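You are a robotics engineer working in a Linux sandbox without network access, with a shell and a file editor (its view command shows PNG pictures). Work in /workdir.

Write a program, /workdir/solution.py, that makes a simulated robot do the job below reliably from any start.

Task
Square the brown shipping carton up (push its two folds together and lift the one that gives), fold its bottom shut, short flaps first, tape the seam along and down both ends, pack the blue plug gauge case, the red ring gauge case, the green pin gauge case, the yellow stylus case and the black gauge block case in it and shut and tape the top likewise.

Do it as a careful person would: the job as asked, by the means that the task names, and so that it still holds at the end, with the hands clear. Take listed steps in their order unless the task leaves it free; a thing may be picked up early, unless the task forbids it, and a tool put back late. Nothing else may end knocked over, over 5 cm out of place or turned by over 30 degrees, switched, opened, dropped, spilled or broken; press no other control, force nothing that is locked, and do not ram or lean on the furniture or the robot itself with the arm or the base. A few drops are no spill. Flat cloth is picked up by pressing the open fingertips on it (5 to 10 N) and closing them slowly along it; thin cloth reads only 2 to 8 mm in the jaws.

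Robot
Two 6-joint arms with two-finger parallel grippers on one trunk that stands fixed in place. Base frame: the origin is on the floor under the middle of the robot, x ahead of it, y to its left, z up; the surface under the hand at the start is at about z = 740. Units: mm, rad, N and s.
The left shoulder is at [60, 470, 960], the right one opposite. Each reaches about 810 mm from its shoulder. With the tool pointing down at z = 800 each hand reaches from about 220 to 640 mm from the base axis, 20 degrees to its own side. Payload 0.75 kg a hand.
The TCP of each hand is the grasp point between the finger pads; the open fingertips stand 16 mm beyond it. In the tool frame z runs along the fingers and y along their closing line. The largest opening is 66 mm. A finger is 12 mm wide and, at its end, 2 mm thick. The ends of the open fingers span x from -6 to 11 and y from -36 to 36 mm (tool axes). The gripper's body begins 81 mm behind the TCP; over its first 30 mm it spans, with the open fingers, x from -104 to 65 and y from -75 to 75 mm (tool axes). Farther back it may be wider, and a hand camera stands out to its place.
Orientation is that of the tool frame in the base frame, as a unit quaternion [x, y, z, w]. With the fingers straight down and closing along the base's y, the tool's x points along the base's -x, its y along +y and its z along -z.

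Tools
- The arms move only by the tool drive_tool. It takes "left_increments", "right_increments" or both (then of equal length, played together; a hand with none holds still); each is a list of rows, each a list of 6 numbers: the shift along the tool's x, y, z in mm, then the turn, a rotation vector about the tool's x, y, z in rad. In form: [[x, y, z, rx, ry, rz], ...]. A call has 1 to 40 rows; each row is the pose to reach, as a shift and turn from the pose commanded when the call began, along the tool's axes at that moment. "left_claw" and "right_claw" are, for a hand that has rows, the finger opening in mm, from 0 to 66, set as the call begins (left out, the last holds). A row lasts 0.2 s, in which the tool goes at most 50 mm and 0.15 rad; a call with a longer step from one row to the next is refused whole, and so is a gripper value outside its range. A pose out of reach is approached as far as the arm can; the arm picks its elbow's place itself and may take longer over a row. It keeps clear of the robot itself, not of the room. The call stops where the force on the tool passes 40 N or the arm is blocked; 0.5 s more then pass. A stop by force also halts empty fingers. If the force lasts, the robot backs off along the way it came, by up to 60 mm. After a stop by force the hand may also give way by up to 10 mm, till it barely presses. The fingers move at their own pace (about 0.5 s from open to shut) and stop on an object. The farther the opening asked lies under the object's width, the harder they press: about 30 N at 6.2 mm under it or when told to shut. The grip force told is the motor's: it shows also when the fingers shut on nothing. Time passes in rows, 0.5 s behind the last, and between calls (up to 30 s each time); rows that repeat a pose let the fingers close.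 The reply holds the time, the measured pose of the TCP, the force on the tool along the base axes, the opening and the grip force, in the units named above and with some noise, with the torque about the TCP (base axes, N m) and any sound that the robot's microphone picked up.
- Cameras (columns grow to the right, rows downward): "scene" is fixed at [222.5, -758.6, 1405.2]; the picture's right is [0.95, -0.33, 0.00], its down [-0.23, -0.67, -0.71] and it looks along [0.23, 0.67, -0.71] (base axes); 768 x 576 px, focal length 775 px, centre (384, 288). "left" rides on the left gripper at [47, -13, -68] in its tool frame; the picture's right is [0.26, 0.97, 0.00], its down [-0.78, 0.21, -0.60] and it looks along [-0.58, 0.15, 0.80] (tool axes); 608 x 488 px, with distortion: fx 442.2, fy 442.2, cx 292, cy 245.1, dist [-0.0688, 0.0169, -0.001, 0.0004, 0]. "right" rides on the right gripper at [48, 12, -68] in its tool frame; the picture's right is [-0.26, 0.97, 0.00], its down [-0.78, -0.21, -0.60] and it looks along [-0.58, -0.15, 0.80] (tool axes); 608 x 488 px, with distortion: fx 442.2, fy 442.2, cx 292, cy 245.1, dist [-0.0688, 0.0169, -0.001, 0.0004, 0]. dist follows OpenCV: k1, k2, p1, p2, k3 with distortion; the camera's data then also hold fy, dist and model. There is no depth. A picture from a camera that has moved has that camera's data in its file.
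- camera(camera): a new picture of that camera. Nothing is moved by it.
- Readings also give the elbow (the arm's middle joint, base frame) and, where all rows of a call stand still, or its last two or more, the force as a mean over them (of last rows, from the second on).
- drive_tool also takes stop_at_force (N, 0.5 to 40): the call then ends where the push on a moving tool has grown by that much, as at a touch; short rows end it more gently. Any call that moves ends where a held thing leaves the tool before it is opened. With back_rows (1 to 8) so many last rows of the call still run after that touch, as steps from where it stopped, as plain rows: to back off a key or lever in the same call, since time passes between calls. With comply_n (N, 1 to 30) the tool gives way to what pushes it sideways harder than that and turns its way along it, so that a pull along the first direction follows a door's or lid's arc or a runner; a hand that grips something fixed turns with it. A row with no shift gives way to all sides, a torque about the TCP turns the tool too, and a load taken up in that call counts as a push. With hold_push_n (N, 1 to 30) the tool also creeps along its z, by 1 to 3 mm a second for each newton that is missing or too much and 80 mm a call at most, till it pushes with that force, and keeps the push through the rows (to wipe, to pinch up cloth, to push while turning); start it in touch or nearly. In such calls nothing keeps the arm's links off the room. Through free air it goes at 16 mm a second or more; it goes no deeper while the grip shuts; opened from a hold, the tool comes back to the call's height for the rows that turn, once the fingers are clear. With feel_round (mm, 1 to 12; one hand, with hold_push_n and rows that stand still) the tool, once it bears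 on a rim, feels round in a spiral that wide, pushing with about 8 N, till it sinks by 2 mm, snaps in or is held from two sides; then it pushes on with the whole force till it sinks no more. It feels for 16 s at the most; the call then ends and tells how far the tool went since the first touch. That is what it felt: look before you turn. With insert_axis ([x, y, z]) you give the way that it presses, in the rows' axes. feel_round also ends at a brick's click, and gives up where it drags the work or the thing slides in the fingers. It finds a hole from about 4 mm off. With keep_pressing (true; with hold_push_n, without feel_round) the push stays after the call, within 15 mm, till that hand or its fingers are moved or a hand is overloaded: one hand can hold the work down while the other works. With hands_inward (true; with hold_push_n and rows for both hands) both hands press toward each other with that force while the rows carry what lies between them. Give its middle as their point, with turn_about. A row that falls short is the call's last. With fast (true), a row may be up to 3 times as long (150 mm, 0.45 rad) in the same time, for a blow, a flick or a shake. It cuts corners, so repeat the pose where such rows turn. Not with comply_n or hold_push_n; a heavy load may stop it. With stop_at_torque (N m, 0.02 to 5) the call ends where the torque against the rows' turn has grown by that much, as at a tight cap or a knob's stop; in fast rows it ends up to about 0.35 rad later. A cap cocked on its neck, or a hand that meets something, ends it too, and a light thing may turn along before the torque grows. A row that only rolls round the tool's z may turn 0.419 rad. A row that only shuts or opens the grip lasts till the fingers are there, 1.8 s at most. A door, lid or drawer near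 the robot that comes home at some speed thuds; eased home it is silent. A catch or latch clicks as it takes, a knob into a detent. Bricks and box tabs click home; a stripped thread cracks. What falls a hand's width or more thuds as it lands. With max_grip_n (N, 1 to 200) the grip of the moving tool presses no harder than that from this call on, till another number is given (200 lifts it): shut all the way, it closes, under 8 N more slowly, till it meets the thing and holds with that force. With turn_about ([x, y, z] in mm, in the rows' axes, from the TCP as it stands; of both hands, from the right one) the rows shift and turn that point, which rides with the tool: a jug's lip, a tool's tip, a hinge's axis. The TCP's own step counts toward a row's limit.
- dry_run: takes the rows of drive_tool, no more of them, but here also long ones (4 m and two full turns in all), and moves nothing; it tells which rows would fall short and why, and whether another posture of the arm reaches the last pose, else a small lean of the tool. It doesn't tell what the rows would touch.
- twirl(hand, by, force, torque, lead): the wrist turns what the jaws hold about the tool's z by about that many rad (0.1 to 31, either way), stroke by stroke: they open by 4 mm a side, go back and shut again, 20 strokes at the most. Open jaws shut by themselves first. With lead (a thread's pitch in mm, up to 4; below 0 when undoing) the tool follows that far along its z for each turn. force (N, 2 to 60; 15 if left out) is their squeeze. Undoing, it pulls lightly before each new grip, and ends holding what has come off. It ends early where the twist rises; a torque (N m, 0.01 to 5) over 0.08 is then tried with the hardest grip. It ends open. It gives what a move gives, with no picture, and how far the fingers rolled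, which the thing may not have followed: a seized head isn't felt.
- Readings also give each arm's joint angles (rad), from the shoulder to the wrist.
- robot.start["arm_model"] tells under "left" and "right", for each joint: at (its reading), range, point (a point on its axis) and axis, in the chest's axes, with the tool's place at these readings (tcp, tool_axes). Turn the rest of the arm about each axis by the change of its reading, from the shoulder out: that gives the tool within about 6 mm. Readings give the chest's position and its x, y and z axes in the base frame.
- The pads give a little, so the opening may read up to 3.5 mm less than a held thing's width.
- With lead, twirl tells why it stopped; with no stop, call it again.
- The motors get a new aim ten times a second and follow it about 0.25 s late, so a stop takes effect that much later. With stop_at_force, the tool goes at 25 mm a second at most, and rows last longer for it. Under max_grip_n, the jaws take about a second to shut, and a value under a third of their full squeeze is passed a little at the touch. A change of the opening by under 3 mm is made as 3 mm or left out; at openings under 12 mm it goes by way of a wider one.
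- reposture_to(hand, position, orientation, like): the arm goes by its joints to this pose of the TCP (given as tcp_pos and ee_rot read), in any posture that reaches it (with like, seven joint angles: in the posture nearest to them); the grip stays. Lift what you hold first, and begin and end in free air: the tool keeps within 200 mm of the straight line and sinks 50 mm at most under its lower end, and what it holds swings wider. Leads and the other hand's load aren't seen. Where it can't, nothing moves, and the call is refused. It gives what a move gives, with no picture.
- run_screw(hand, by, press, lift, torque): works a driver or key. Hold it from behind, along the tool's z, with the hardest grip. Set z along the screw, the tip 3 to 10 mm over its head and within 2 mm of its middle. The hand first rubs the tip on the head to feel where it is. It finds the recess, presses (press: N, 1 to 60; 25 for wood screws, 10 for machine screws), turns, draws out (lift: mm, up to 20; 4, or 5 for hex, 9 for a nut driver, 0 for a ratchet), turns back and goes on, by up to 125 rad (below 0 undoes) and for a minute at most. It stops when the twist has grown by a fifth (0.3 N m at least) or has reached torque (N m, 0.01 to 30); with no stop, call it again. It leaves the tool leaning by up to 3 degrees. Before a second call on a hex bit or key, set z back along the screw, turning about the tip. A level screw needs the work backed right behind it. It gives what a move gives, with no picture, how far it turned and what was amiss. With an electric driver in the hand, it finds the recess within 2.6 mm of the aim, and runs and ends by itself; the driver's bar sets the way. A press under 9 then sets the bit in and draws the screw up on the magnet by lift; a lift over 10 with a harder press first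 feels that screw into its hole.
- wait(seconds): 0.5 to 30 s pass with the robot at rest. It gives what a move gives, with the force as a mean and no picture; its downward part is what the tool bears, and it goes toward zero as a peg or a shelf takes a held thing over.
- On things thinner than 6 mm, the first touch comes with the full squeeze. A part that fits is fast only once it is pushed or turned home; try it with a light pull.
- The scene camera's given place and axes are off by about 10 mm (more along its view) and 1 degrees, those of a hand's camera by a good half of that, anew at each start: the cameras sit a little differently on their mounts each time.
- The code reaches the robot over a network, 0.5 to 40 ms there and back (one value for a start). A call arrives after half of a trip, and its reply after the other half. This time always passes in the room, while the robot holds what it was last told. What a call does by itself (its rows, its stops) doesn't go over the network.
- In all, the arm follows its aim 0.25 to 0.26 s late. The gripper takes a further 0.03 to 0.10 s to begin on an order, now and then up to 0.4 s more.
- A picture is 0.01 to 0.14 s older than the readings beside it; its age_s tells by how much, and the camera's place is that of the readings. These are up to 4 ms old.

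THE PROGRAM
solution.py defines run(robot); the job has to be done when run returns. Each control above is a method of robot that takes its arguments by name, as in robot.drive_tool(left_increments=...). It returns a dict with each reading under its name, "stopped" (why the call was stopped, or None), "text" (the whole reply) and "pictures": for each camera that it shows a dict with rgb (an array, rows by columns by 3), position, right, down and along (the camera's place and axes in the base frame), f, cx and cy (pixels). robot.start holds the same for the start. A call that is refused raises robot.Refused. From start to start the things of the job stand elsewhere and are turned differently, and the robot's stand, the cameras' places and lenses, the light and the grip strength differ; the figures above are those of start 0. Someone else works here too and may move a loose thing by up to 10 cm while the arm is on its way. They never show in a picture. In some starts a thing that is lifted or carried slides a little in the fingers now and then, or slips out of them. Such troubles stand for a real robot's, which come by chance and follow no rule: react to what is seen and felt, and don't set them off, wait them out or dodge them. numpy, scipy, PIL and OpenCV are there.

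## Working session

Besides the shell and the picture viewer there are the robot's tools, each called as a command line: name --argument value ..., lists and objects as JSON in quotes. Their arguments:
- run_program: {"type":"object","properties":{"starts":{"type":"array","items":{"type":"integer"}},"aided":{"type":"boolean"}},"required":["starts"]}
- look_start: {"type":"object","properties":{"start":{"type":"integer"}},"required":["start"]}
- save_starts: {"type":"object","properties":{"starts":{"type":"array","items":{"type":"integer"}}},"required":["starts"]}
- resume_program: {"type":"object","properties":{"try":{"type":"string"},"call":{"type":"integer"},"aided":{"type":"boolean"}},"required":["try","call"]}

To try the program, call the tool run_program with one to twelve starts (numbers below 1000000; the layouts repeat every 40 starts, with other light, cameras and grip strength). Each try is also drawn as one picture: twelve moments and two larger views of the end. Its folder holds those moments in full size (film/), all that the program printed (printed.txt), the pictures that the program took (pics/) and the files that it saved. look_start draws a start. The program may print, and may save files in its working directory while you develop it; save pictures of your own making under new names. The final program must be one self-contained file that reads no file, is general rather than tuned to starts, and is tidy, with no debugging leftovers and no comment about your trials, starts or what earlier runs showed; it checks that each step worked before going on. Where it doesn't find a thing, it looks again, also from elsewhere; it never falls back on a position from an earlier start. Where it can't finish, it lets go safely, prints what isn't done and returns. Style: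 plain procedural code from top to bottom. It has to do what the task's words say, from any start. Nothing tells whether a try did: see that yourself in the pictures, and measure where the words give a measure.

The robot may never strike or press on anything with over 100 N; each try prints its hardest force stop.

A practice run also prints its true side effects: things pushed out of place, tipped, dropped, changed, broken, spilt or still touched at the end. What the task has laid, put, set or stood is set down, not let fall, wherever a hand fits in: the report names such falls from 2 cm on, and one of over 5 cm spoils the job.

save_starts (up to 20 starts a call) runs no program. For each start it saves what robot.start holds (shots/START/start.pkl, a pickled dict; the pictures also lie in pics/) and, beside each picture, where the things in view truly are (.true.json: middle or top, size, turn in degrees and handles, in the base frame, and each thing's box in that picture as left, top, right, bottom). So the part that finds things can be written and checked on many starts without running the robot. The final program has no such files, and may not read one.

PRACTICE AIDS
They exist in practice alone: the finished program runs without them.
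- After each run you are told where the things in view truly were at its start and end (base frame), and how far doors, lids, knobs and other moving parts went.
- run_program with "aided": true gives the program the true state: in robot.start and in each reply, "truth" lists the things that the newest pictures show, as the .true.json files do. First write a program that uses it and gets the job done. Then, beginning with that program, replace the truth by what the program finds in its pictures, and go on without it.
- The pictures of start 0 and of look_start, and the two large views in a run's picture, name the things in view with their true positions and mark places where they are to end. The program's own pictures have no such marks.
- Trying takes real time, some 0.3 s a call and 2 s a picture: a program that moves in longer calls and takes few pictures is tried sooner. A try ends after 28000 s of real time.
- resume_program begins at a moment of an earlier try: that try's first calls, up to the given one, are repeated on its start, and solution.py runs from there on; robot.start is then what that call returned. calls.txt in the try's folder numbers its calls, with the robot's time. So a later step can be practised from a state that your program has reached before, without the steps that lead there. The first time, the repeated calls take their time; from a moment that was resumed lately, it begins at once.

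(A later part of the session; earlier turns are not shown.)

```bash
cd /workdir; cat dev/ways.py
```

```text
from see import *

# Where each case goes in the carton: the far or near row, how far to the left, and the height of the case beneath it.
PACKING = dict(blue=(1, 0, 0), red=(-1, 27, 0), green=(-1, -28, 0), yellow=(1, 0, 28), black=(-1, 0, 31))


def sin(degrees):
    return np.sin(rad(degrees))


def cos(degrees):
    return np.cos(rad(degrees))


def at(place, R, push=(0, 0, 0), point=(2, 0, 16)):
    """The pose that puts a point of the hand, as a rule its tip, at a place."""
    return np.asarray(place, float) - R @ point, R, np.asarray(push, float)


def lean(toward, degrees, x):
    return frame(-Z * cos(degrees) - unit(toward) * sin(degrees), x)


def sliding(place, to, R):
    """A hand that presses down on a place and draws it to another."""
    return [at(place + 60 * Z, R), at(place + 8 * Z, R), at(place, R, -7 * Z), at(to, R, 4 * unit(to - place) - 7 * Z), at(to + 3 * Z, R), at(to + 60 * Z, R)]


def squaring(x, back, angles, off=0, up=0):
    """The hands at the two folds of the carton as it opens to these angles; the left one leans back toward the robot by so many degrees."""
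    w, u = sides(x)
    front = np.r_[x[:2], TABLE + 3.5 + up] + u * 80 * np.cos(x[3])
    way = dict(left=[], right=[])
    for angle in angles:
        wall = Z * sin(angle) - u * cos(angle)
        squeeze, inward = (np.interp(angle, [12, 35, 50, 65, 76, 100, 120], f) * (off == 0) for f in (
            [20, 8, 4, 3, 3, 2, 2], [0, 0, 4, 10, 16, 16, 9]))
        down = 5 * Z * (up == 0)
        R = rot(u, -rad(back)) @ lean(u, np.interp(angle, [45, 75], [26, 31]), -w)
        way['left'].append(at(front + u * (119 + off) - 2.5 * Z, R, -np.interp(angle, [65, 76], [squeeze, 0]) * u - down))
        way['right'].append(at(front - u * (115 + off) + wall * 163, lean(u, np.interp(angle, [20, 80], [0, 27]), -u),
                               squeeze * u - inward * wall - down * (angle < 5) / 2, (-8, 0, 6)))
    return way


def tipping(x, to, angles, back=0):
    """The right hand at the upper long flap of the lying carton as it is stood up and carried to another place."""
    way = []
    for angle in angles:
        now = x[:3] + (to[:3] - x[:3]) * angle / 90
        w, u = sides(now)
        along = rot(u, rad(20 + angle * 7 / 9)) @ w
        hinge = np.r_[now[:2], TABLE + 130.5 * sin(angle) + 83.5 * cos(angle)] + rot(u, rad(angle)) @ (81.7 * Z - 50.5 * w)
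        way.append((hinge - along * (35 + back), frame(along, -u)))
    return dict(right=way)


def short_folding(x, height, angles, radius=48, off=0):
    """The inner fingers of both hands on the short flaps as these are bent in to these angles."""
    w, u = sides(x)
    way = dict(left=[], right=[])
    for hand, o, back in zip(HANDS, (u, -u), (15, 5)):
        for angle in angles:
            flap, out = Z * cos(angle) - o * sin(angle), o * cos(angle) + Z * sin(angle)
            R = frame(-Z - o * np.tan(rad(np.interp(angle, [0, 90, 160], [25, 20, 12]))) + w * np.tan(rad(back)), -w)
            way[hand].append(at(np.r_[x[:2], height + 47] + o * 116.7 + flap * radius + out * (3 + off) + w * 20, R,
                                point=(6, -34 * np.sign(R[:, 1] @ o), 16)))
    return way


def long_folding(x, height, angles, radius=60, off=0, press=0):
    """The shut fingers of both hands on the long flaps as these are bent to these angles."""
    w, u = sides(x)
    return {hand: [at(np.r_[x[:2], height + 50.5] + o * 81.7 + (Z * cos(a) - o * sin(a)) * radius + (o * cos(a) + Z * sin(a)) * (3 + off)
                      + u * (45 + ahead * cos(a)), R, -press * Z * (a > 88)) for a in angles]
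            for hand, o, ahead, R in (('left', -w, 0, lean(u - w, 45, u - w) @ rot(Z, rad(150))), ('right', w, 10, lean(-u, 30, u)))}


def spreading(x, angles, off=0, up=0):
    """The shut fingers of both hands inside the long top flaps as these are bent outward to these angles."""
    w, u = sides(x)
    return {hand: [at(np.r_[x[:2], TABLE + 103 + up] + o * (79 - off) + (Z * cos(a) + o * sin(a)) * 66 + u * along, R) for a in angles]
            for hand, o, along, R in (('left', -w, 35, lean(u, 42, -u)), ('right', w, 50, lean(-u, 25, u)))}


def holding(x, height, whole, ups):
    """The left hand holding the carton: at a corner for a whole strip, else astride the seam."""
    w, u = sides(x)
    top = np.r_[x[:2], height + 52.3]
    if whole:
        R = lean(u - w, 58, u - w)
        return dict(left=[at(top + 70 * u - 60 * w + up * Z, R @ rot(Z, rad(25)), -16 * Z * (up < 0.5)) for up in ups])
    return dict(left=[at(top + 75 * u + (up + 1.7) * Z, lean(u, 45, -u), -12 * Z * (up < 0.5), (8, 0, 16)) for up in ups])


def gun_pose(roller, ahead, slant, rock, push=(0, 0, 0)):
    """The pose that puts the gun's roller at a place, with its handle slanting ahead and rocked in the fingers by so many degrees."""
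    swing, length, side = S['gun']
    along, forward, across = -Z * cos(slant) - ahead * sin(slant), ahead * cos(slant) - Z * sin(slant), np.cross(ahead, Z)
    R = rot(across, -rad(rock)) @ frame(along * cos(swing) - across * sin(swing), across)
    return at(roller - length * along - 33 * forward - side * across, R, push, PIVOT)


def taping(x, height, whole):
    """The right hand's ways for one strip of tape: to its start, along the seam, down the right end, and through the cut."""
    w, s = sides(x)[0], -sides(x)[1]
    top = np.r_[x[:2], height + 52.3]
    if whole:
        start = [(-153, 45, 25, 7, 0, 0), (-150, -40, 14, 7, 0, 0)]
        seam = [(-140, -40, 14, -6.5, 0, 0), (-131.5, -40, 14, -6.5, 6, 0), (-131.5, -25, 15, -6.5, 6, -2), (-131.5, -5, 18, -6.5, 6, -2),
                (-130.5, 6, 20, -6.5, 3, -2), (-123.5, 13, 22, -6.5, 2, -1), (-113.5, 12, 25, -6.5, 2, 3), (-93, 12, 30, -6.5, 2, 6),
                (0, 12, 40, -6.5, 2, 6)]
    else:
        start = [(130, 70, 25, 0, 0, 0), (20, 50, 25, 0, 0, 0)]
        seam = [(20, 30, 25, -6.5, 0, 0), (20, 12, 25, -6.5, 0, 6), (35, 12, 30, -6.5, 2, 6)]
    seam += [(103, 12, 58, -6.5, 2, 6), (118, 12, 58, -6.5, 2, 4)]
    end = [(132, 13, 58, -6.5, 2, 0), (140, 0, 59, -6.5, 0, 0), (138, -18, 60, -6.5, 0, 0), (134, -18, 60, 8, 0, 0), (131.5, -18, 60, 8, -6, 0),
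           (131.5, -50, 60, 8, -6, 1)]
    cut = [(131.5, -50, 45, 8, -4, 0), (131.5, -50, 33, 8, -4, 0)]
    away = [(180, -45, 30, 8, 0, 0), (215, 60, 25, 8, 0, 0)]
    drift = ([-135, -110], [2, 5.5]) if whole else ([20, 60, 118, 132], [0, -3, -3, 0])
    return [dict(right=[gun_pose(top + along * s + up * Z - np.interp(along, *drift) * w, s, slant, rock, forward * s - down * Z)
                        for along, up, slant, rock, forward, down in part]) for part in (start, seam, end, cut, away)]


def rolling(x, to, second, angles, lift=0, squeeze=0, off=0):
    """Both hands on the short walls of the carton as it is given a quarter turn, top toward the robot, and carried to another place."""
    deep, high, away, up = (91.7, 83.5, 2, 45) if second else (83.5, 91.7, 40, 55)
    way = dict(left=[], right=[])
    for angle in angles:
        now = x[:3] + (to[:3] - x[:3]) * angle / 90
        w, u = sides(now)
        grip = np.r_[now[:2], TABLE + lift + deep * sin(angle) + high * cos(angle)] + rot(u, -rad(angle)) @ (away * w + up * Z)
        for hand, o in zip(HANDS, (u, -u)):
            way[hand].append(at(grip + o * (119 + off), rot(u, rad(105 - angle)) @ lean(o, 77.5, o), -o * squeeze, (3, 0, 16)))
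    return way


def gun_lean(x):
    """By how many degrees the hand leans toward the robot at the handle of the lying gun."""
    return np.interp(x[0], [400, 480], [-4, 10])


def gun_lifting(x, heights):
    """The right hand at the handle of the lying gun, and on the arc on which the gun comes to hang."""
    ahead, left = sides(x)
    grip = np.r_[x[:2], TABLE + 39] - 132 * ahead - 26 * left
    return dict(right=[(grip + ahead * np.interp(up, [0, 60, 120, 180], [0, 12, 42, 72]) + up * Z, lean(-ahead, gun_lean(x), -ahead)) for up in heights])


def gun_laying(x, follow):
    """The right hand setting the hanging gun down on its nose and laying it over; it leans along with the gun for so many degrees."""
    (swing, length, _), (ahead, left), last = S['gun'], sides(x), gun_lean(x)
    nose = np.r_[x[:2], TABLE] + 116 * ahead - 26 * left
    return dict(right=[at(nose - (length + 10) * (ahead * sin(a) - Z * cos(a)) + 29 * (ahead * cos(a) + Z * sin(a)) * min(a / 15, 1) + up * Z,
                          lean(-ahead, tilt, -ahead), point=PIVOT)
                       for a, tilt, up in ((0, swing, 50), (0, swing, 15), (15, swing + min(follow, 15), 0), (32, swing + follow, 0), (34, 25, 0), (45, 20, 0),
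                                           (60, last + 5, 0), (75, last + 2, 0), (90, last, 0))])


def dragging(x, ups):
    """The right hand astride the right flap of the standing carton."""
    w, u = sides(x)
    return [at(np.r_[x[:2], HEIGHTS[S['rests on']] + 78 + up] - 116.7 * u, lean(-w, 0, -w)) for up in ups]


def floor(x):
    """The height of the tray's floor or of the table, whichever lies at this place."""
    return TABLE + 4 * np.all(np.abs(sides(S['tray'])[:, :2] @ (x[:2] - S['tray'][:2])) < [135, 95])


def gripping(x, turn, pitch, ups):
    """A hand astride a case, turned and leaning by so many degrees."""
    along = rot(Z, x[2] + rad(turn)) @ X
    return [at(np.r_[x[:2], floor(x) + 16 + up], lean(-along, pitch, along), point=PIVOT) for up in ups]


def packing(x, colour, facing, ups):
    """The right hand lowering a case into the carton, leaning so that its broad body stays in the middle; facing is the side of its camera."""
    (row, along, beneath), half, (w, u) = PACKING[colour], CASES[colour][1] / 2, sides(x)
    inner = 14 + beneath / 10
    R = frame(-Z + (row * (inner + half) * w + (along - 11 * facing) * u) / 117, facing * u)
    return dict(right=[at(np.r_[x[:2], TABLE + 5 + beneath + up] + row * inner * w + along * u, R, -4 * Z * (up == 0),
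                          PIVOT + [0, -half * np.sign(row * R[:, 1] @ w), 16]) for up in ups])


def note_gun(x):
    S['gun place'] = np.array(x)
    centre, axes = level(x, TABLE + 28)
    S['things']['gun'] = [(centre, axes @ rot(Z, a), np.array([48, 27, 28])) for a in rad([0, 60, 120])] + [
        (centre + axes @ [-124, -26, 0], axes, np.array([64, 12, 20])), (centre + axes @ [30, -42, 0], axes, np.array([90, 32, 28]))]


def note_tray(x):
    centre, axes = level(x, TABLE + 8)
    S['things']['tray'] = [(centre + axes @ at, axes, np.array(half)) for at, half in (
        ([131, 0, 0], [4, 95, 8]), ([-131, 0, 0], [4, 95, 8]), ([0, 91, 0], [135, 4, 8]), ([0, -91, 0], [135, 4, 8]))]


def note_case(colour, x):
    half = np.array(CASES[colour]) / 2
    S['cases'][colour] = x
    S['things'][colour] = [(*level(x, floor(x) + half[2]), half)]


def note_carton(x):
    S['carton'], S['flaps'][int(S['rests on'] == 'bottom')] = np.array(x), x[4:]
    S['things']['carton'] = [(face.mean(axis=0), frame(np.cross(a, b), a), np.array([np.linalg.norm(a), np.linalg.norm(b), 5]) / 2)
                             for face in carton_shape(x) for a, b in [face[[1, 3]] - face[0]]]


def note_room(leaflet, clutter):
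    S['things'].update(table=[(np.array([500, 0, TABLE - 100]), np.eye(3), np.array([900, 1500, 100]))],
                       stand=[(np.array([0, 0, 783]), np.eye(3), np.array([195, 700, 50]))],
                       clutter=[(np.array([500, clutter - 300, TABLE]), np.eye(3), np.array([400, 300, 55]))],
                       leaflet=[(np.array([leaflet + 104, -170, TABLE + 132]), rot(Y, rad(37)), np.array([4, 520, 166]))])


def outline(x, deep, long):
    """Points round the foot of a rectangle with these half sizes."""
    return rims(block(*level(x, TABLE + 8), np.array([deep, long, 0]))[-1:], 40)[0]


def flat_rooms(x, to, back):
    """Room for sliding the flat carton to another place and squaring it there."""
    skip = ('carton', 'table', 'stand')
    yield min(to[0] - S['edge'] - 60, to[0] - 198 * abs(np.sin(to[2])) - S['edge'] - 25)
    yield from room(dict(left=squaring(to, back, [2, 76], 10)['left'] + squaring(to, back, [76])['left']), 0)
    yield from room(dict(right=squaring(to, back, [2, 20], 10)['right'] + squaring(to, back, [45, 70, 90, 110, 138])['right']))
    first = np.minimum(distances(outline(x, 131, 196), skip).min(axis=0), 5)
    for t in (1, 0.5, 0.25, 0.1):
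        yield 12 + 4 * (distances(outline(x + t * (to - x), 131, 196), skip).min(axis=0) - first).min()
    lying = np.r_[to[:2] + 80 * np.cos(to[3]) * sides(to)[1][:2], to[2]]
    for back in (0, 80):
        yield from room(tipping(lying, lying, [0], back))


def standing_rooms(x, deep):
    """Room for the carton itself at this place."""
    yield outline(x, deep, 119)[:, 0].min() - S['edge'] + 10
    yield distances(outline(x, deep, 119), ('carton', 'table')).min() - 5


def closing_rooms(x, height):
    """Room for folding and taping the upper end of the carton at this place."""
    yield from standing_rooms(x, 84)
    skip = ('carton', 'table', 'gun')
    for part in taping(x, height, True):
        yield from room(part, 22, skip)
    yield from room(short_folding(x, height, [153, 100, 50, 0]))
    yield from room(long_folding(x, height, [95, 50, 0, -40]), 0)
    yield from room(holding(x, height, False, [0, 60]))
    yield from room(holding(x, height, True, [0, 30]), 0)
    if height == HEIGHTS['flaps']:
        yield from room(rolling(x, x, False, [0], off=12), 40)
    centre, axes = level(x, height)
    hand = balls('right', ik('right', *gun_lifting(S['gun place'], [0])['right'][0]), 66)
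    yield (np.linalg.norm(np.maximum(np.abs((hand[:, :3] - centre) @ axes)[:, :2] - [84, 119], 0), axis=1) - hand[:, 3])[:-4].min()


def lying_rooms(x):
    """Room for laying the carton on its side at this place and for taking it up again."""
    yield from standing_rooms(x, 92)
    yield from room(rolling(x, x, False, [90], off=12), 40)
    yield from room(rolling(x, x, True, [0], off=12), 40)


def upright_rooms(x):
    """Room for setting the carton on its bottom at this place and for spreading its top flaps."""
    yield from standing_rooms(x, 84)
    yield from room(rolling(x, x, True, [90], off=12), 40)
    yield from room(spreading(x, [0, 36]), 0)
```

```bash
cd /workdir; sed -n 1,330p dev/job.py
```

```text
from contextlib import suppress
from ways import *

SURVEY = dict(
    left=[[0.35, 0.69, 0.98, 0.8, 1.66, 0.04], [1.1, 0.25, 1.19, -0.12, 2.04, 0.49], [1.44, 0.6, 0.72, -0.91, 1.5, -2.25],
          [1.33, -0.04, 1.96, -1.12, 0.54, -1.79], [1.17, -0.68, 2.44, -0.67, 1.08, -1.02], [0.17, 0.15, 1.26, 0.65, 2.0, 0.51],
          [0.15, 0.2, 1.23, 0.78, 1.63, 1.15], [0.31, 0.08, 1.61, 0.51, 1.16, 2.48], [-0.45, -0.98, 2.71, 1.25, 1.34, 1.1]],
    right=[[0.4, 0.09, 1.61, 0.08, 1.06, -2.13], [0.79, -0.21, 1.59, -0.27, 1.96, -0.93], [1.53, 0.69, 1.09, -1.16, 1.61, -1.51],
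           [1.3, -0.43, 2.8, -2.13, 0.66, -0.73], [0.94, -0.94, 2.33, -0.4, 1.19, 2.71], [0.35, -0.01, 1.38, 0.59, 1.97, 0.4],
           [0.71, 0.58, 0.98, 0.09, 1.72, 2.26], [-0.3, -0.32, 1.77, 0.38, 1.8, 0.53], [-0.79, -0.08, 1.55, 0.67, 1.77, 1.46],
           [-0.82, 0.1, 1.58, 0.51, 1.96, -0.17], [-1.23, -0.39, 2.79, 0.98, 1.58, 0.4]])


def park(*hands):
    for hand in hands:
        travel(hand, fk(hand, SURVEY[hand][-1]))


def approach(ways, opening, **options):
    """Takes each hand to the first pose of its way, then all of them together along the rest."""
    for hand, way in ways.items():
        travel(hand, way[0], opening)
    move(**{hand: way[1:] for hand, way in ways.items()}, **options)


def viewpoint(hand, target, distance, height, others):
    """A free pose nearby from which a hand's camera sees a place from about this height (degrees), and not from the side of the others."""
    mind_other(hand)
    place, axes = S[hand]['lens']
    options = []
    for around in range(0, 360, 24):
        for up in (height - 12, height, height + 12):
            back = rot(Z, rad(around)) @ [cos(up), 0, sin(up)]
            alike = sum(max(back @ unit(eye - target) - 0.6, 0) for eye in others)
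            for roll in range(0, 360, 40):
                R = frame(-back, np.cross(back, Z)) @ rot(Z, rad(roll)) @ rot([-1, -0.5, 0], 0.11) @ axes.T
                pose = target + distance * back - R @ place, R
                options.append((length(S[hand]['q'], ik(hand, *pose)) / 60 + abs(up - height) / 4 + 60 * alike, pose))
    pose = choose(options, lambda pose: (margin(hand, *pose), gaps(hand, ik(hand, *pose), 66).min() - 20), 20)
    check(pose, f'the {hand} hand finds no place to look from')
    return pose


def look(hands, target, distance, height, views=()):
    """Adds to these views a new one by each of these hands."""
    eyes = [v['eye'] for v in views]
    for hand in hands:
        p, R = viewpoint(hand, target, distance, height, eyes)
        travel(hand, (p, R), 66, hold=1)
        eyes.append(p + R @ S[hand]['lens'][0])
    return list(views) + [snap(hand) for hand in hands]


def locate(*rests, hands=HANDS):
    """Looks where the carton is and how its walls and flaps stand; rests are the ways it may be resting, the likeliest first."""
    known, views, rests = S['carton'], [], rests or [S['rests on']]
    middle = np.r_[known[:2], TABLE + 20 + 60 * np.sin(known[3]) + 50 * (rests[0] == 'flaps')]
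    shut = S['flaps'] > 1.5
    shears = [known[3], 0.3, 0.8, 1.4] if S['tries'] and rests[0] == 'side' and not shut.any() else [known[3]]
    for _ in range(3):
        for _ in range(2 // len(hands)):
            views = look(hands, middle, 420, 50 if rests[0] == 'side' else 42, views)
        fits = []
        for shift in [0 * X] + [rot(Z, a) @ X * 75 for a in range(6)]:
            for S['rests on'] in rests:
                end = int(S['rests on'] == 'bottom')
                spread = np.r_[40, 40, 0.25, 0.01 if shut.any() else 0.5 if S['rests on'] == 'side' else 0.05, np.where(shut[end], 0.003, 0.1)]
                fits += [(*fit(views, 'brown', carton_shape, np.r_[known[:3] + shift, shear, S['flaps'][end]], spread, reach)[::-1], S['rests on'])
                         for shear in shears for reach in (6, 25)]
            agrees, x, S['rests on'] = max(fits, key=lambda f: f[0])
            dbg_carton(x, agrees)
            if agrees > 0.78 - 0.03 * len(views):
                note_carton(on_seam(views, x) if x[4] > 1.5 and S['rests on'] != 'side' else x)
                return S['carton']
    S['rests on'] = rests[0]
    raise Trouble('the carton is not to be seen')


def locate_gun():
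    views, centre = [], S['gun place'][:2] - 50 * sides(S['gun place'])[0][:2]
    for distance in (330, 420, 420):
        views = look(['right'], np.r_[centre, TABLE + 40], distance, 70, views)
        x = find(views, 'red', gun_shape, TABLE + 50, centre - 300, centre + 300, range(-180, 180, 6))
        dbg('gun', x if x is None else np.r_[x[:2] - (rot(Z, x[2]) @ [35, 9, 0])[:2], np.degrees(x[2])], np.array(S['dbg']) * 100, truly('red tape'))
        if x is not None:
            note_gun(x)
            return x
    raise Trouble('the tape gun is not to be seen')


def survey():
    """look over the table"""
    S['things'] = dict(table=[(np.array([500, 0, TABLE]), np.eye(3), np.array([900, 1500, 100]))],
                       leaflet=[(np.array([608, -170, 884]), rot(Y, rad(37)), np.array([5, 600, 180]))])
    for hand in HANDS:
        restart(hand)
    park(*HANDS)
    views = []
    for hand in HANDS:
        for q in SURVEY[hand]:
            travel(hand, fk(hand, q + np.random.default_rng(len(views) + S['tries']).uniform(-0.08, 0.08, 6) * bool(S['tries'])), 66, hold=1)
            views.append(snap(hand))
        learn_camera(hand, views)
    calibrate(views)
    for hand in HANDS:
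        restart(hand)
    points = grid((60, -600), (600, 300), 3, TABLE)
    S['edge'] = np.percentile(points[np.argmax(overview(views, 'white', points) > 0.6, axis=0), 0, 0], 25)
    S['rests on'] = 'side'
    flat = find(views, 'brown', flat_shape, TABLE + 8, (0, -700), (800, 300), range(-60, 61, 5))
    dbg('edge', S['edge'], 'flat', flat, np.array(S['dbg']) * 100)
    check(flat is not None, 'the flat carton is not to be seen')
    gun = find(views, 'red', gun_shape, TABLE + 50, (0, -900), (800, flat[1]), range(-180, 180, 6))
    dbg('gun', gun, np.array(S['dbg']) * 100)
    check(gun is not None, 'the tape gun is not to be seen')
    points = grid((S['edge'], flat[1]), (800, 500), 3, TABLE + 12)
    S['tray'] = search(overview(views, 'grey', points), points, tray_shape, rad(range(-90, 90, 3)))[0]
    S.update({'gun home': gun, 'gun': (26, 248, 0), 'cases': {}, 'flaps': np.zeros((2, 4))})
    for colour in CASES:
        x = find(views, colour, case_shape(colour), TABLE + 4 + CASES[colour][2], S['tray'] - 260, S['tray'] + 260)
        dbg(colour, x, np.array(S['dbg']) * 100, truly(colour))
        check(x is not None, f'the {colour} case is not to be seen')
        note_case(colour, x)
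    note_room(min(S['edge'] + 360, flat[0] - 80 * np.sin(flat[2]) + 165), gun[1] - 150)
    note_carton(np.r_[flat, rad(2), np.zeros(4)])
    note_gun(gun)
    note_tray(S['tray'])


def stroke(hand, choice, thing):
    """Of these pairs of places, and of the leans of a hand, the way that leaves most room for sliding a thing; or None."""
    inward = (SHOULDER[hand] - choice[0][0]) * [1, 1, 0]
    options = [(tilt / 3 + abs(turn) / 90 + 2 * i, sliding(place, to, lean(inward, tilt, rot(Z, rad(turn)) @ inward))) for i, (place, to) in enumerate(choice)
               for tilt in (0, 7, 14, 22, 30, 38) for turn in (-90, 90, 0, -45, 45, -135, 135) if tilt < 15 or abs(turn) == 90]
    return choose(options, lambda way: room({hand: way}, 0, ('table', 'carton', thing)))


def slide(**ways):
    """Presses the shut fingertips down on a thing and draws it along."""
    check(all(ways.values()), 'there is no room for sliding')
    approach({hand: way[:2] for hand, way in ways.items()}, 0, speed=15)
    for part, speed in ((slice(2, 3), 5), (slice(3, 4), 8), (slice(4, 6), 15)):
        move(**{hand: way[part] for hand, way in ways.items()}, speed=speed, hold=1)


def gun_rest():
    """A place beside the gun's own, clear of the work, and the lean with which the hand can lay the gun down there."""
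    places = [(abs(x[0] - S['gun place'][0]) / 10 + (30 - follow) / 2, (x, follow))
              for x in S['gun home'] - 45 * Y + np.outer(range(-75, 76, 15), X) for follow in (30, 24, 18, 12)]
    place = choose(places, lambda place: room(gun_laying(*place), 22, ('carton', 'table', 'gun', 'clutter')), 10)
    check(place, 'there is no room to lay the tape gun down')
    dbg('lay', place[0][:2] - S['gun home'][:2], place[1], min(room(gun_laying(*place), 22, ('carton', 'table', 'gun', 'clutter'))))
    return place


def slide_gun(home):
    """slide the tape gun"""
    to = S['gun home'] if home else gun_rest()[0]
    for _ in range(4):
        x = locate_gun()
        now, wanted = (np.r_[g[:2], TABLE + 56] - 25 * sides(g)[0] for g in (x, to))
        if np.linalg.norm(wanted - now) < 14:
            return
        slide(right=stroke('right', [(now, wanted)], 'gun'))
        note_gun(x + wanted - now)
    raise Trouble('the tape gun does not slide')


def on_flat(hand, x, to, spots):
    return stroke(hand, [[np.r_[y[:2], TABLE + 9] + spot @ sides(y) for y in (x, to)] for spot in spots], 'carton')


def lay_out():
    """Slides the flat carton to where both hands have room at its folds. Returns its figures and the lean of the left hand."""
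    for _ in range(5):
        x = locate('side')
        options = [(np.hypot(dx, dy) / 40 + 6 * bool(dx or dy or turn) + back / 8 + turn / 4, (x + np.r_[dx, dy, rad(turn), np.zeros(5)], back))
                   for dx in range(-150, 61, 15) for dy in range(-80, 61, 10) for turn in (0, 12, 24) for back in (0, 8, 16)]
        plan = choose(options, lambda option: flat_rooms(x, *option), 10)
        if x[3] > 0.5:
            return x, plan[1] if plan else 0
        check(plan, 'there is no room to square the carton')
        to = plan[0]
        dbg('plan', ints(to[:2] - x[:2]), np.degrees(to[2] - x[2]), plan[1], round(min(flat_rooms(x, *plan))))
        if np.all(to == x):
            return plan
        left = to[2] != x[2] and on_flat('left', x, to, [(-100, 165), (-50, 170), (0, 175)])
        if left:
            slide(left=left, right=on_flat('right', x, to, [(40, -120)]))
        else:
            to = to if to[2] == x[2] else np.r_[min(to[0], x[0] - 30), x[1:]]
            slide(right=on_flat('right', x, to, [(0, 0)]))
        note_carton(to)
    raise Trouble('the carton does not slide')


def square():
    """square the carton up"""
    x, back = lay_out()
    first, u = max(np.degrees(x[3]), 2), sides(x)[1]
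    if first > 76:
        return
    above, down = (squaring(x, back, [first], 10, up) for up in (45, 0))
    for hand, opening in zip(HANDS, (0, 66)):
        travel(hand, above[hand][0], opening)
    move(**down, speed=10, hold=1)
    move(**squaring(x, back, [first]), speed=4, hold=2)
    stages = [first] + [angle for angle in (15, 45, 65, 76) if angle >= first]
    for a, b in zip(stages, stages[1:]):
        move(**squaring(x, back, np.linspace(a, b, 6)), speed=7)
    p, R = goal('left')
    move(left=[(p + 12 * u + 3 * Z, R), (p + 25 * u + 50 * Z, R), (p + 110 * u + 200 * Z, R)], speed=12)
    move(right=squaring(x, back, range(78, 139, 6))['right'], speed=10)
    call('wait', seconds=25)
    move(right=squaring(x, back, range(135, 74, -10), off=0.1)['right'], speed=12)
    p, R = goal('right')
    move(right=[(p - 20 * u + 60 * Z, R)])
    note_carton(np.r_[x[:2] + 80 * cos(first) * u[:2], x[2], np.pi / 2, x[4:]])
    check(abs(np.degrees(locate()[3]) - 90) < 9, 'the carton is not square')


def best_place(rooms, *arguments):
    """The place and turn for the carton, near the middle between the arms, that leaves most room."""
    options = [(np.hypot(dx, dy) / 30 + abs(turn) / 4, np.array([385 + dx, dy - 165, rad(turn)]))
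               for dx in range(-45, 76, 15) for dy in range(-90, 91, 15) for turn in (-8, 0, 8)]
    place = choose(options, lambda x: rooms(x, *arguments), 12)
    check(place is not None, 'there is no room for the carton')
    dbg('place', np.r_[place[:2], np.degrees(place[2])], min(rooms(place, *arguments)))
    return place


def stand_up():
    """stand the carton up"""
    if S['rests on'] == 'flaps':
        return
    x, to = S['carton'], best_place(closing_rooms, HEIGHTS['flaps'])
    approach(dict(right=tipping(x, to, [0], 80)['right'] + tipping(x, to, [0])['right']), 60, speed=15)
    move(right=[goal('right')], right_claw=0, hold=4)
    move(**tipping(x, to, range(5, 91, 5)), speed=10, turn=0.07)
    move(right=[goal('right')], right_claw=30, hold=3)
    move(**tipping(x, to, [90], 80))
    S['rests on'] = 'flaps'
    note_carton(np.r_[to, np.pi / 2, np.zeros(4)])
    locate('flaps', 'side')
    check(S['rests on'] == 'flaps', 'the carton does not stand')


def miss(hand):
    """How far a hand's tip is from where it is meant to be."""
    (p, R), (g, G) = pose(hand), goal(hand)
    return p - g + (R - G) @ S[hand]['tip']


def fold_short():
    """fold the short flaps in"""
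    x, height = S['carton'], HEIGHTS[S['rests on']]
    ways = short_folding(x, height, [-5, 0], off=22)
    approach(ways, 66)
    move(**short_folding(x, height, [*range(0, 150, 12), 153]), speed=10)
    check(all(np.linalg.norm(miss(hand)) < 15 for hand in HANDS), 'a short flap does not go down')
    call('wait', seconds=22)
    move(**short_folding(x, height, [130, 110, 85, 60]), speed=12)
    move(**short_folding(x, height, [15], radius=115))
    note_carton(np.r_[x[:3], rad(88), x[4], np.pi / 2, x[6], np.pi / 2])


def fold_long():
    """fold the long flaps in"""
    x, height = locate(), HEIGHTS[S['rests on']]
    first = min(np.degrees(x[[4, 6]].min()), 0)
    approach(long_folding(x, height, [first - 5, first], off=22), 0)
    move(**long_folding(x, height, np.linspace(first, 91, 12), press=6), speed=10, hold=1)
    check(all(miss(hand)[2] < 14 for hand in HANDS), 'a long flap does not go down')
    call('wait', seconds=20)
    move(**long_folding(x, height, [80, 60, 40]), speed=10)
    move(**long_folding(x, height, [20], radius=110, off=20))
    note_carton(np.r_[x[:4], rad([54, 90, 54, 90])])


def carry_gun(swing, length, side):
    S['gun'], axes = (swing, length, side), held_axes(swing, 0)
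    carry('right', PIVOT + axes @ [length, -33, side], (4, PIVOT + axes @ [112, 12, 0]),
          [[*(PIVOT + axes @ [along, left, 0]), r] for along, left, r in ((60, 0, 25), (147, 26, 62), (225, -20, 45))], lay_gun)


def beside(turn=0, slant=5):
    """The pose in which the gun waits to the right of the carton."""
    x = S['carton']
    return gun_pose(np.r_[x[:2], TABLE + 170] - 270 * sides(x)[1], rot(Z, rad(turn)) @ -Y, slant, 0)


def measure_gun():
    """Looks with the left hand at how the gun hangs in the right."""
    p, R, _ = beside(45)
    travel('left', viewpoint('left', p + R @ PIVOT - 110 * Z, 380, 20, [p + 300 * X, p - 300 * X]), 66)
    views = []
    for turn in (15, 75):
        move(right=[beside(turn)], speed=15, turn=0.07, hold=2)
        view, (p, R) = snap('left'), pose('right')
        views.append(dict(view, eye=(view['eye'] - p) @ R, axes=R.T @ view['axes']))
    x, agrees = max((fit(views, 'red', held_shape, np.array([swing, 248, 0, 0.]), np.array([10, 10, 3, 5])) for swing in (10, 26, 42)), key=lambda f: f[1])
    dbg('held', x, agrees, true_gun())
    check(agrees > 0.5, 'the tape gun is not to be seen in the hand')
    return x[:3]


def take_gun():
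    x = locate_gun()
    above, grip, *lifts = gun_lifting(x, [60, 0, 60, 120, 180, 290])['right']
    travel('right', above, 66, hold=1)
    seen, agrees = fit([snap('right')], 'red', gun_shape, x, np.array([15, 15, 0.15]))
    dbg('again', seen - x, agrees)
    check(agrees > 0.5 and np.linalg.norm(seen - x) < 8, 'the tape gun has been moved')
    move(right=[(grip[0] + 25 * Z, grip[1]), grip], speed=10, right_claw=54)
    settle('right')
    move(right=[grip], right_claw=0, hold=4)
    check(17 < width('right') < 28, 'the handle is not between the fingers')
    del S['things']['gun']
    carry('right', load=(2, PIVOT), undo=lay_gun)
    move(right=lifts, speed=8)


def hang_gun(tilt):
    """Tilts the hand till the gun hangs at the right angle to it."""
    for _ in range(4):
        carry_gun(tilt, 248, 0)
        move(right=[beside()], speed=15, turn=0.05, hold=2)
        carry_gun(26, 248, 0)
        carry_gun(*measure_gun())
        if 21 < S['gun'][0] < 32:
```

```bash
cd /workdir; sed -n 330,620p dev/job.py; cat dev/hx.py; cat z.sh t.sh
```

```text
        if 21 < S['gun'][0] < 32:
            return
        tilt = max(tilt, 40) + 26 - S['gun'][0] if S['gun'][0] < 26 else 6
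    raise Trouble('the tape gun does not hang right')


def listen(way, speed):
    S['heard'] = ''
    move(**way, speed=speed, turn=0.05)
    return S['heard']


def strip(whole):
    """Lays a strip of tape from the left end, or from the middle, along the seam and down the right end."""
    x, height = locate(hands=['left']), HEIGHTS[S['rests on']]
    approach(holding(x, height, whole, [30, 12, 0] if whole else [70, 40, 0]), 0 if whole else 66, speed=8, hold=2)
    check(miss('left')[2] < 10, 'the flaps do not shut')
    start, seam, end, cut, away = taping(x, height, whole)
    move(right=away['right'][-1:] + start['right'], speed=15, turn=0.05)
    on_top, on_end, at_cut = listen(seam, 6), listen(end, 5), listen(cut, 15)
    move(right=away['right'] + [beside()], speed=15, turn=0.05)
    move(**holding(x, height, whole, [50]), speed=10)
    dbg('heard', on_top, '|', on_end, '|', at_cut)
    check(on_top.count('rip') > (8 if whole else 2) and 'rip' in on_end and 'snap' not in on_top, 'the tape does not stick all along')
    check('snap' in on_end + at_cut, 'the tape is not cut')
    note_carton(np.r_[x[:4], rad([90] * 4)])


def lay_gun():
    travel('right', beside(), speed=15, turn=0.05)
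    x, follow = gun_rest()
    way = gun_laying(x, follow)['right']
    move(right=way[:2], speed=15, turn=0.05)
    carry('right', load=(2, PIVOT), undo=lay_gun)
    move(right=way[2:], speed=10, turn=0.06)
    carry('right')
    move(right=way[-1:], right_claw=50, hold=3)
    move(right=[(way[-1][0] + 90 * Z, way[-1][1])])
    note_gun(x)


def tape_up():
    """tape the seam"""
    take_gun()
    hang_gun(46)
    strip(False)
    hang_gun(26)
    strip(True)
    lay_gun()
    locate_gun()
    x = locate()
    u = sides(x)[1]
    for hand, o in zip(HANDS, (u, -u)):
        view, = look([hand], top_of(x) + 60 * o, 330, 42, [dict(eye=top_of(x) + 400 * rot(Z, a) @ o + 250 * Z) for a in (1.4, 2.4, -2.4, -1.4)])[-1:]
        dbg('tint', view['eye'] - top_of(x), 100 * tape_tint(view, x))


def quarter_turn(x, to, second):
    approach(rolling(x, to, second, [0, 0], off=14), 40)
    move(**rolling(x, to, second, [0], off=2), speed=6)
    move(**rolling(x, to, second, [0], squeeze=8), speed=6, hold=2)
    move(**rolling(x, to, second, range(0, 91, 15), 10, 8), speed=15)
    move(**rolling(x, to, second, [90], -1, 8), speed=6)
    move(**rolling(x, to, second, [90], off=14), speed=8)
    move(**rolling(x, to, second, [90], 70, off=20))


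def turn_over():
    """turn the carton over"""
    x = locate('flaps', 'side', 'bottom')
    if S['rests on'] == 'flaps':
        to = best_place(lying_rooms)
        quarter_turn(x, to, False)
        S['rests on'] = 'side'
        note_carton(np.r_[to[:2] - 39.4 * sides(to)[0][:2], to[2], x[3:]])
        x = locate('side', 'flaps')
    if S['rests on'] == 'side':
        to = best_place(upright_rooms)
        quarter_turn(x + np.r_[39.4 * sides(x)[0], np.zeros(5)], to, True)
        S['rests on'] = 'bottom'
        note_carton(np.r_[to, x[3], np.zeros(4)])
        locate('bottom', 'side')
    check(S['rests on'] == 'bottom', 'the carton does not stand on its bottom')


def spread():
    """bend the long top flaps outward"""
    x = S['carton']
    approach({hand: spreading(x, [0], 18, 50)[hand] + spreading(x, [0], 18)[hand] for hand in HANDS}, 0, speed=15)
    move(**spreading(x, [0, 12, 24, 36]), speed=6, hold=8)
    move(**spreading(x, [5]), speed=10)
    move(**spreading(x, [0], 10, 70))
    note_carton(np.r_[x[:4], rad([-14, 0, -14, 0])])
    locate()


def drag(to):
    """Draws the open carton to another place by its right flap."""
    x = S['carton']
    approach(dict(right=dragging(x, [80, 0])), 45, speed=15)
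    move(right=[goal('right')], right_claw=0, hold=4)
    move(right=dragging(to, [0]), speed=8, turn=0.04, hold=1)
    move(right=[goal('right')], right_claw=30, hold=3)
    move(right=dragging(to, [80]))
    note_carton(np.r_[to[:3], x[3:]])
    locate()


def make_room():
    """draw the carton aside"""
    x = S['carton']

    def rooms(to):
        yield from standing_rooms(to, 84)
        for colour in CASES:
            yield from room(packing(to, colour, 1 - 2 * (colour == 'green'), [0, 200]), 40)
        note_carton(to)
        yield 20 if best_grip('right', 'blue', S['cases']['blue']) else min(handover_rooms('blue', handover('blue')))

    to = choose([(2 * bool(dx or dy) + np.hypot(dx, dy) / 50, x + np.r_[dx, dy, np.zeros(6)]) for dx in (0, 30) for dy in range(0, -181, -30)], rooms, 8)
    note_carton(x)
    check(to is not None, 'there is no room for packing')
    dbg('aside', (to - x)[:2])
    if np.any(to != x):
        drag(to)


def bring_back():
    """draw the carton between the hands"""
    height = HEIGHTS[S['rests on']]
    to = best_place(closing_rooms, height)
    for _ in range(3):
        if min(closing_rooms(S['carton'], height)) > min(8, *closing_rooms(to, height)) - 8:
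            return
        drag(to)


def locate_case(colour):
    known, views = S['cases'][colour], []
    for far in (130, 250, 400):
        views = look(HANDS[:1 + (far > 130 or known[1] < 0)], np.r_[known[:2], TABLE], 250 + far / 2, 65, views)
        x = find(views, colour, case_shape(colour, floor(known)), TABLE + CASES[colour][2], known - far, known + far)
        if x is not None:
            return note_case(colour, x)
    raise Trouble(f'the {colour} case is not to be seen')


def grip_rooms(hand, colour, x, turn, pitch):
    return room({hand: gripping(x, turn, pitch, [0, 50])}, 66, ('table', colour))


def best_grip(hand, colour, x):
    """The turn and lean in which a hand has most room at a case, or None."""
    length = CASES[colour][0]
    turns = (0, 180, 90, 270) if colour == 'red' or hand == 'left' and length < 55 else (0, 180)
    pitches = range(-40, 41, 10) if hand == 'left' else range(-20, 21, 10)
    return choose([(abs(pitch) / 5 + abs(skew) / 3 + turn % 180 / 45, (turn + skew, pitch)) for turn in turns for pitch in pitches
                   for skew in (0, -10, 10, -20, 20)], lambda grip: grip_rooms(hand, colour, x, *grip), 10)


def handover_rooms(colour, plan):
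    if not plan:
        yield -1
        return
    grip, x, pitch = plan
    foot = outline(x, *np.array(CASES[colour][:2]) / 2)
    yield foot[:, 0].min() - S['edge'] - 5
    yield distances(foot, ('table', colour)).min()
    yield from grip_rooms('left', colour, x, 90 * round(grip[0] / 90), pitch)
    yield max(min(10, *grip_rooms('right', colour, x, turn, pitch)) - pitch / 8 for turn in (0, 180) for pitch in (0, 20))


def handover(colour):
    """How the left hand takes a case, and where and in which lean it sets it down for the right one; or None."""
    grip, wall = best_grip('left', colour, S['cases'][colour]), S['carton'][1] + 119
    return grip and choose([(np.hypot(x - 330, y - 100) / 60 + abs(more) / 8, (grip, np.array([x, wall + y, rad(yaw)]), grip[1] + more))
                            for x in range(260, 441, 20) for y in range(70, 171, 20) for yaw in range(0, 360, 30) for more in (0, -15, 15)],
                           lambda plan: handover_rooms(colour, plan), 8)


def take_case(hand, colour, grip):
    x = S['cases'][colour]
    travel(hand, gripping(x, *grip, [50])[0], 66, hold=1)
    seen, agrees = fit([snap(hand)], colour, case_shape(colour, floor(x)), x, np.array([15, 15, 0.25]))
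    dbg('again', colour, (seen - x) * [1, 1, 57], agrees, truly(colour))
    check(agrees > 0.45 and np.linalg.norm(seen - x) < 15, f'the {colour} case has been moved')
    move(**{hand: gripping(seen, *grip, [25, 0])}, speed=8)
    settle(hand)
    move(**{hand: [goal(hand)], hand + '_claw': 0}, hold=4)
    check(-6 < width(hand) - CASES[colour][1] < 12, f'the {colour} case is not between the fingers')
    del S['things'][colour]
    carry(hand, load=(1.5, PIVOT), held=[[CASES[colour][0] * a, 0, 13, 30] for a in (-0.25, 0.25)],
          undo=lambda: put_case(hand, gripping(seen, *grip, [70, 12, 0]), 66))
    move(**{hand: gripping(seen, *grip, [70])}, speed=12)


def put_case(hand, way, opening):
    travel(hand, way[0], speed=30, turn=0.12)
    move(**{hand: way[1:-1]}, speed=14)
    move(**{hand: way[-1:]}, speed=5, hold=1)
    check(miss(hand)[2] < 18, 'the case does not go down')
    carry(hand)
    move(**{hand: [goal(hand)], hand + '_claw': opening}, hold=4)
    move(**{hand: way[-2::-1]}, speed=16)


def relay(colour):
    """Has the left hand set a case down where the right one can take it."""
    plan = handover(colour)
    check(plan, f'there is no place to hand the {colour} case over')
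    grip, x, pitch = plan
    dbg('relay', colour, grip, x * [1, 1, 57.3], pitch, min(handover_rooms(colour, plan)))
    take_case('left', colour, grip)
    put_case('left', gripping(x, 90 * round(grip[0] / 90), pitch, [60, 12, -2]), 66)
    note_case(colour, x)
    park('left')


def pack(colour):
    """pack the {} case"""
    if S['tries']:
        locate_case(colour)
    if not best_grip('right', colour, S['cases'][colour]):
        relay(colour)
    grip = best_grip('right', colour, S['cases'][colour])
    check(grip, f'the right hand has no room at the {colour} case')
    way = choose([(-facing * PACKING[colour][1], packing(S['carton'], colour, facing, [200, 100, 20, 0])) for facing in (1, -1)],
                 lambda way: room(way, 40, ('carton', 'table')), 20)
    check(way, 'the right hand has no room over the carton')
    take_case('right', colour, grip)
    put_case('right', way['right'], CASES[colour][1] + 18)
    snap('right')


def finish():
    """take the hands clear"""
    park(*HANDS)


def draw_back(hand):
    """Takes a hand away from what it touches; fingers that carry nothing are opened a little first."""
    restart(hand)
    if not S[hand]['undo'] or width(hand) < 15:
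        carry(hand)
        move(**{hand: [goal(hand)], hand + '_claw': min(max(width(hand), 0) + 12, 66)}, hold=2)
    mind_other(hand)
    (p, R), first = goal(hand), np.minimum(gaps(hand, S[hand]['q'], width(hand)), 10)
    way = choose([(-(back + up) / 10, [(p - back * R[:, 2], R), (p - back * R[:, 2] + up * Z, R)]) for back in (0, 25, 50) for up in (0, 40, 80, 150)],
                 lambda way: [min(margin(hand, *pose) + 3, (gaps(hand, ik(hand, *pose), width(hand)) - first).min() + 10) for pose in way], 5)
    move(**{hand: way or [(p, R)]}, speed=12)


def set_down(hand):
    if S[hand]['undo']:
        S[hand]['undo']()


def recover():
    """After a step went wrong: frees the hands, sets down what they hold, and looks how the carton is."""
    for action in (draw_back, set_down, park):
        for hand in HANDS[::-1]:
            with suppress(Trouble):
                action(hand)
    if 'carton' in S:
        with suppress(Trouble):
            locate(*dict.fromkeys([S['rests on'], 'side', 'bottom' if S['flaps'][0, 0] > 1.5 else 'flaps']))


def attempt(step, *arguments):
    for S['tries'] in range(4):
        try:
            step(*arguments)
            return True
        except Trouble as trouble:
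            print(f'Trouble while trying to {step.__doc__.format(*arguments)}: {trouble}')
            recover()
    return False


CLOSING = [(bring_back,), (fold_short,), (fold_long,), (tape_up,)]
STEPS = [(survey,), (slide_gun, False), (square,), (stand_up,), *CLOSING, (turn_over,), (spread,), (make_room,), *[(pack, colour) for colour in CASES],
         *CLOSING, (slide_gun, True), (finish,)]


def run(robot):
    begin(robot)
    for done, step in enumerate(STEPS):
        if not attempt(*step):
            print('Not done: ' + '; '.join(step.__doc__.format(*arguments) for step, *arguments in STEPS[done:]))
            return
    print('The carton is packed and taped.')
"""development harness: logs, truth comparison, checkpoints"""
import sys,pickle,time,traceback,inspect
sys.path.insert(0,'/workdir/dev')
import mo,see,ways,job
from job import *
from lib import carton_truth
np.set_printoptions(precision=1,suppress=True,linewidth=250)
T={}; N=[0]; OUT=[None]; VIEWS=[]
def log(*a): print(*a,file=OUT[0],flush=True)
def ints(v): return '['+' '.join('%d'%round(float(a)) for a in v)+']'
def take(o):
    for t in o.get('truth',[]): T[t['name'].replace('brown shipping ','')]=dict(t,n=N[0])
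def true_carton():
    C,R,th=carton_truth(S['now']['truth']); return C+80*(R[:,0]*np.cos(th)+R[:,2]*np.sin(th)),R,th
def angles():
    out=[]
    for k,t in sorted(T.items()):
        if t['n']==N[0] and 'now' in t and abs(t['now'])>3 and 'back wall' not in k and not('right wall' in k and T.get('carton left wall',{}).get('n')==N[0]): out.append(''.join(w[0] for w in k.split()[1:]).upper()+f"={t['now']:.0f}")
    try:
        M,R,th=true_carton(); u=-R[:,0]; out.append(f"M{ints(M)} y{np.degrees(np.arctan2(-u[0],u[1])):.0f} t{np.degrees(np.arcsin(u[2])):.0f},{np.degrees(np.arctan2(-R[2,1],R[2,2])):.0f}")
    except Exception: pass
    return ' '.join(out)
def truly(name):
    t=[t for k,t in T.items() if k.startswith(name) and ('gun' if 'tape' in name else 'case') in k]
    return f"{ints(t[0]['centre'])} y{t[0].get('yaw',0):.0f}"+('' if t[0]['n']==N[0] else ' old') if t else '?'
def where():
    return '<'.join([f.function for f in inspect.stack(0) if f.filename.endswith('job.py') and f.function not in('attempt','run','<lambda>','<listcomp>')][:2])
def state(hs):
    s=''
    for h in hs:
        (p,R),(g,G)=pose(h),goal(h); t=S[h]['tip']
        s+=f" {h[0]}{ints(p+R@t)} e{ints(p+R@t-g-G@t)} F{ints(S['now'][h+'_ft_force'])} w{width(h):.0f}"
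    return s
class Proxy:
    def __init__(s,r): s.r=r; s.start=r.start; s.Refused=r.Refused
    def __getattr__(s,name):
        def f(**k):
            o=getattr(s.r,name)(**k); N[0]+=1; take(o); S['now'].update(o)
            fs=[f.function for f in inspect.stack(0)]
            if name=='drive_tool' and ('travel' not in fs or o['stopped']) or name=='wait':
                log(f"#{N[0]} {where()}"+state([h for h in HANDS if h+'_increments' in k or name=='wait']),str(o['stopped'] or '')[:70],str(o.get('heard','')),'|',angles(),EXTRA[0]())
            for key in o:
                if 'out of reach' in key: log('  >>',N[0],key,o[key])
            return o
        return f
EXTRA=[lambda:'']
def plain(): return {k:dict(v,undo=None) if k in HANDS else v for k,v in S.items() if k not in('robot','now')}
_snap=see.snap
def snap(hand):
    v=_snap(hand); pickle.dump(dict(v,n=N[0],where=where(),truth=S['now'].get('truth'),width=width(hand),rests=S.get('rests on'),carton=S.get('carton')),open(f'view_{N[0]:04d}.pkl','wb')); return v
job.snap=snap
_attempt=job.attempt
def attempt(step,*a):
    pickle.dump(plain(),open(f'at_{N[0]}_{INDEX[0]}.pkl','wb')); log(f'=== step {INDEX[0]} {step.__name__} call {N[0]} t={S["now"]["time_s"]:.0f} real {time.time()-T0:.0f}')
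    def inner(*a):
        try: return step(*a)
        except Exception as e:
            log('  !!',where(),repr(e)[:200],[f'{f.name}:{f.lineno}' for f in traceback.extract_tb(e.__traceback__)[1:]]); raise
    inner.__name__=step.__name__; inner.__doc__=step.__doc__
    try: return _attempt(inner,*a)
    finally: INDEX[0]+=1
job.attempt=attempt; INDEX=[0]; T0=time.time()
def dbg(*a): log('   .',N[0],*[ints(v) if isinstance(v,np.ndarray) else round(v,2) if isinstance(v,float) else v for v in a])
def dbg_carton(x,q): log(f"   . {N[0]} locate {S['rests on']} {ints(x[:2])} {ints(np.degrees(x[2:]))} q{q:.2f} | {angles()}")
def true_gun():
    t=T.get('red tape gun')
    if not t or t['n']!=N[0]: return 'gun unseen'
    p,R=pose('right'); c,h=np.array(t['centre']),np.array(t['handles'][0])
    d=c-h; y=R[:,1]-(R[:,1]@d)*d/(d@d); d=unit(d); y=unit(y); ang=np.arctan2(17,89)
    a=d*np.cos(ang)-y*np.sin(ang); gy=d*np.sin(ang)+y*np.cos(ang)
    r=c+141*a-52*gy; al=R.T@a
    out=f"roller{ints(r)} sw{np.degrees(np.arctan2(al[0],al[2])):.0f} rock{np.degrees(np.arcsin(-al[1])):.0f}"
    try:
        M,C,_=true_carton(); u=-C[:,0]; out+=f" rel{ints([-(r-M)@u,(r-M)@np.cross(u,Z),r[2]-M[2]-52.3])}"
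    except Exception: pass
    return out
EXTRA[0]=lambda: true_gun() if S['right']['load'][0]>1.9 else ''
see.dbg=dbg; job.true_gun=true_gun; job.dbg=dbg; job.dbg_carton=dbg_carton; job.truly=truly; job.ints=ints
def go(robot,last=99,resume=None,then=None):
    import glob
    OUT[0]=open('trace.txt','w'); robot=Proxy(robot); begin(robot); take(robot.start)
    try:
        if resume:
            f=glob.glob(f'/workdir/runs/{resume[0]}/at_{resume[1]}_*.pkl')[0]; S.update(pickle.load(open(f,'rb')))
            N[0]=resume[1]; INDEX[0]=int(f[:-4].split('_')[-1]); take(robot.start)
        for step in job.STEPS[INDEX[0]:last+1]:
            if not attempt(*step): log('GAVE UP'); return
        pickle.dump(plain(),open(f'at_{N[0]}_{INDEX[0]}.pkl','wb')); log(f'=== end call {N[0]} t={S["now"]["time_s"]:.0f} real {time.time()-T0:.0f}')
        if then: then()
    except Exception as e:
        log('FAILED',traceback.format_exc())
    finally:
        pickle.dump(plain(),open('last.pkl','wb'))
#!/bin/bash
# z.sh last [run call]  : writes the development solution.py
echo "import sys; sys.path.insert(0,'/workdir/dev')
from hx import *
def run(robot): go(robot,$1${2:+,('$2',$3)})" > /workdir/solution.py
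#!/bin/bash
# t.sh run-prefix [grep pattern] [width]
for d in /workdir/runs/$1*; do echo "--- $(basename $d)"; grep -E "${2:-.}" $d/trace.txt | cut -c1-${3:-210}; done
```

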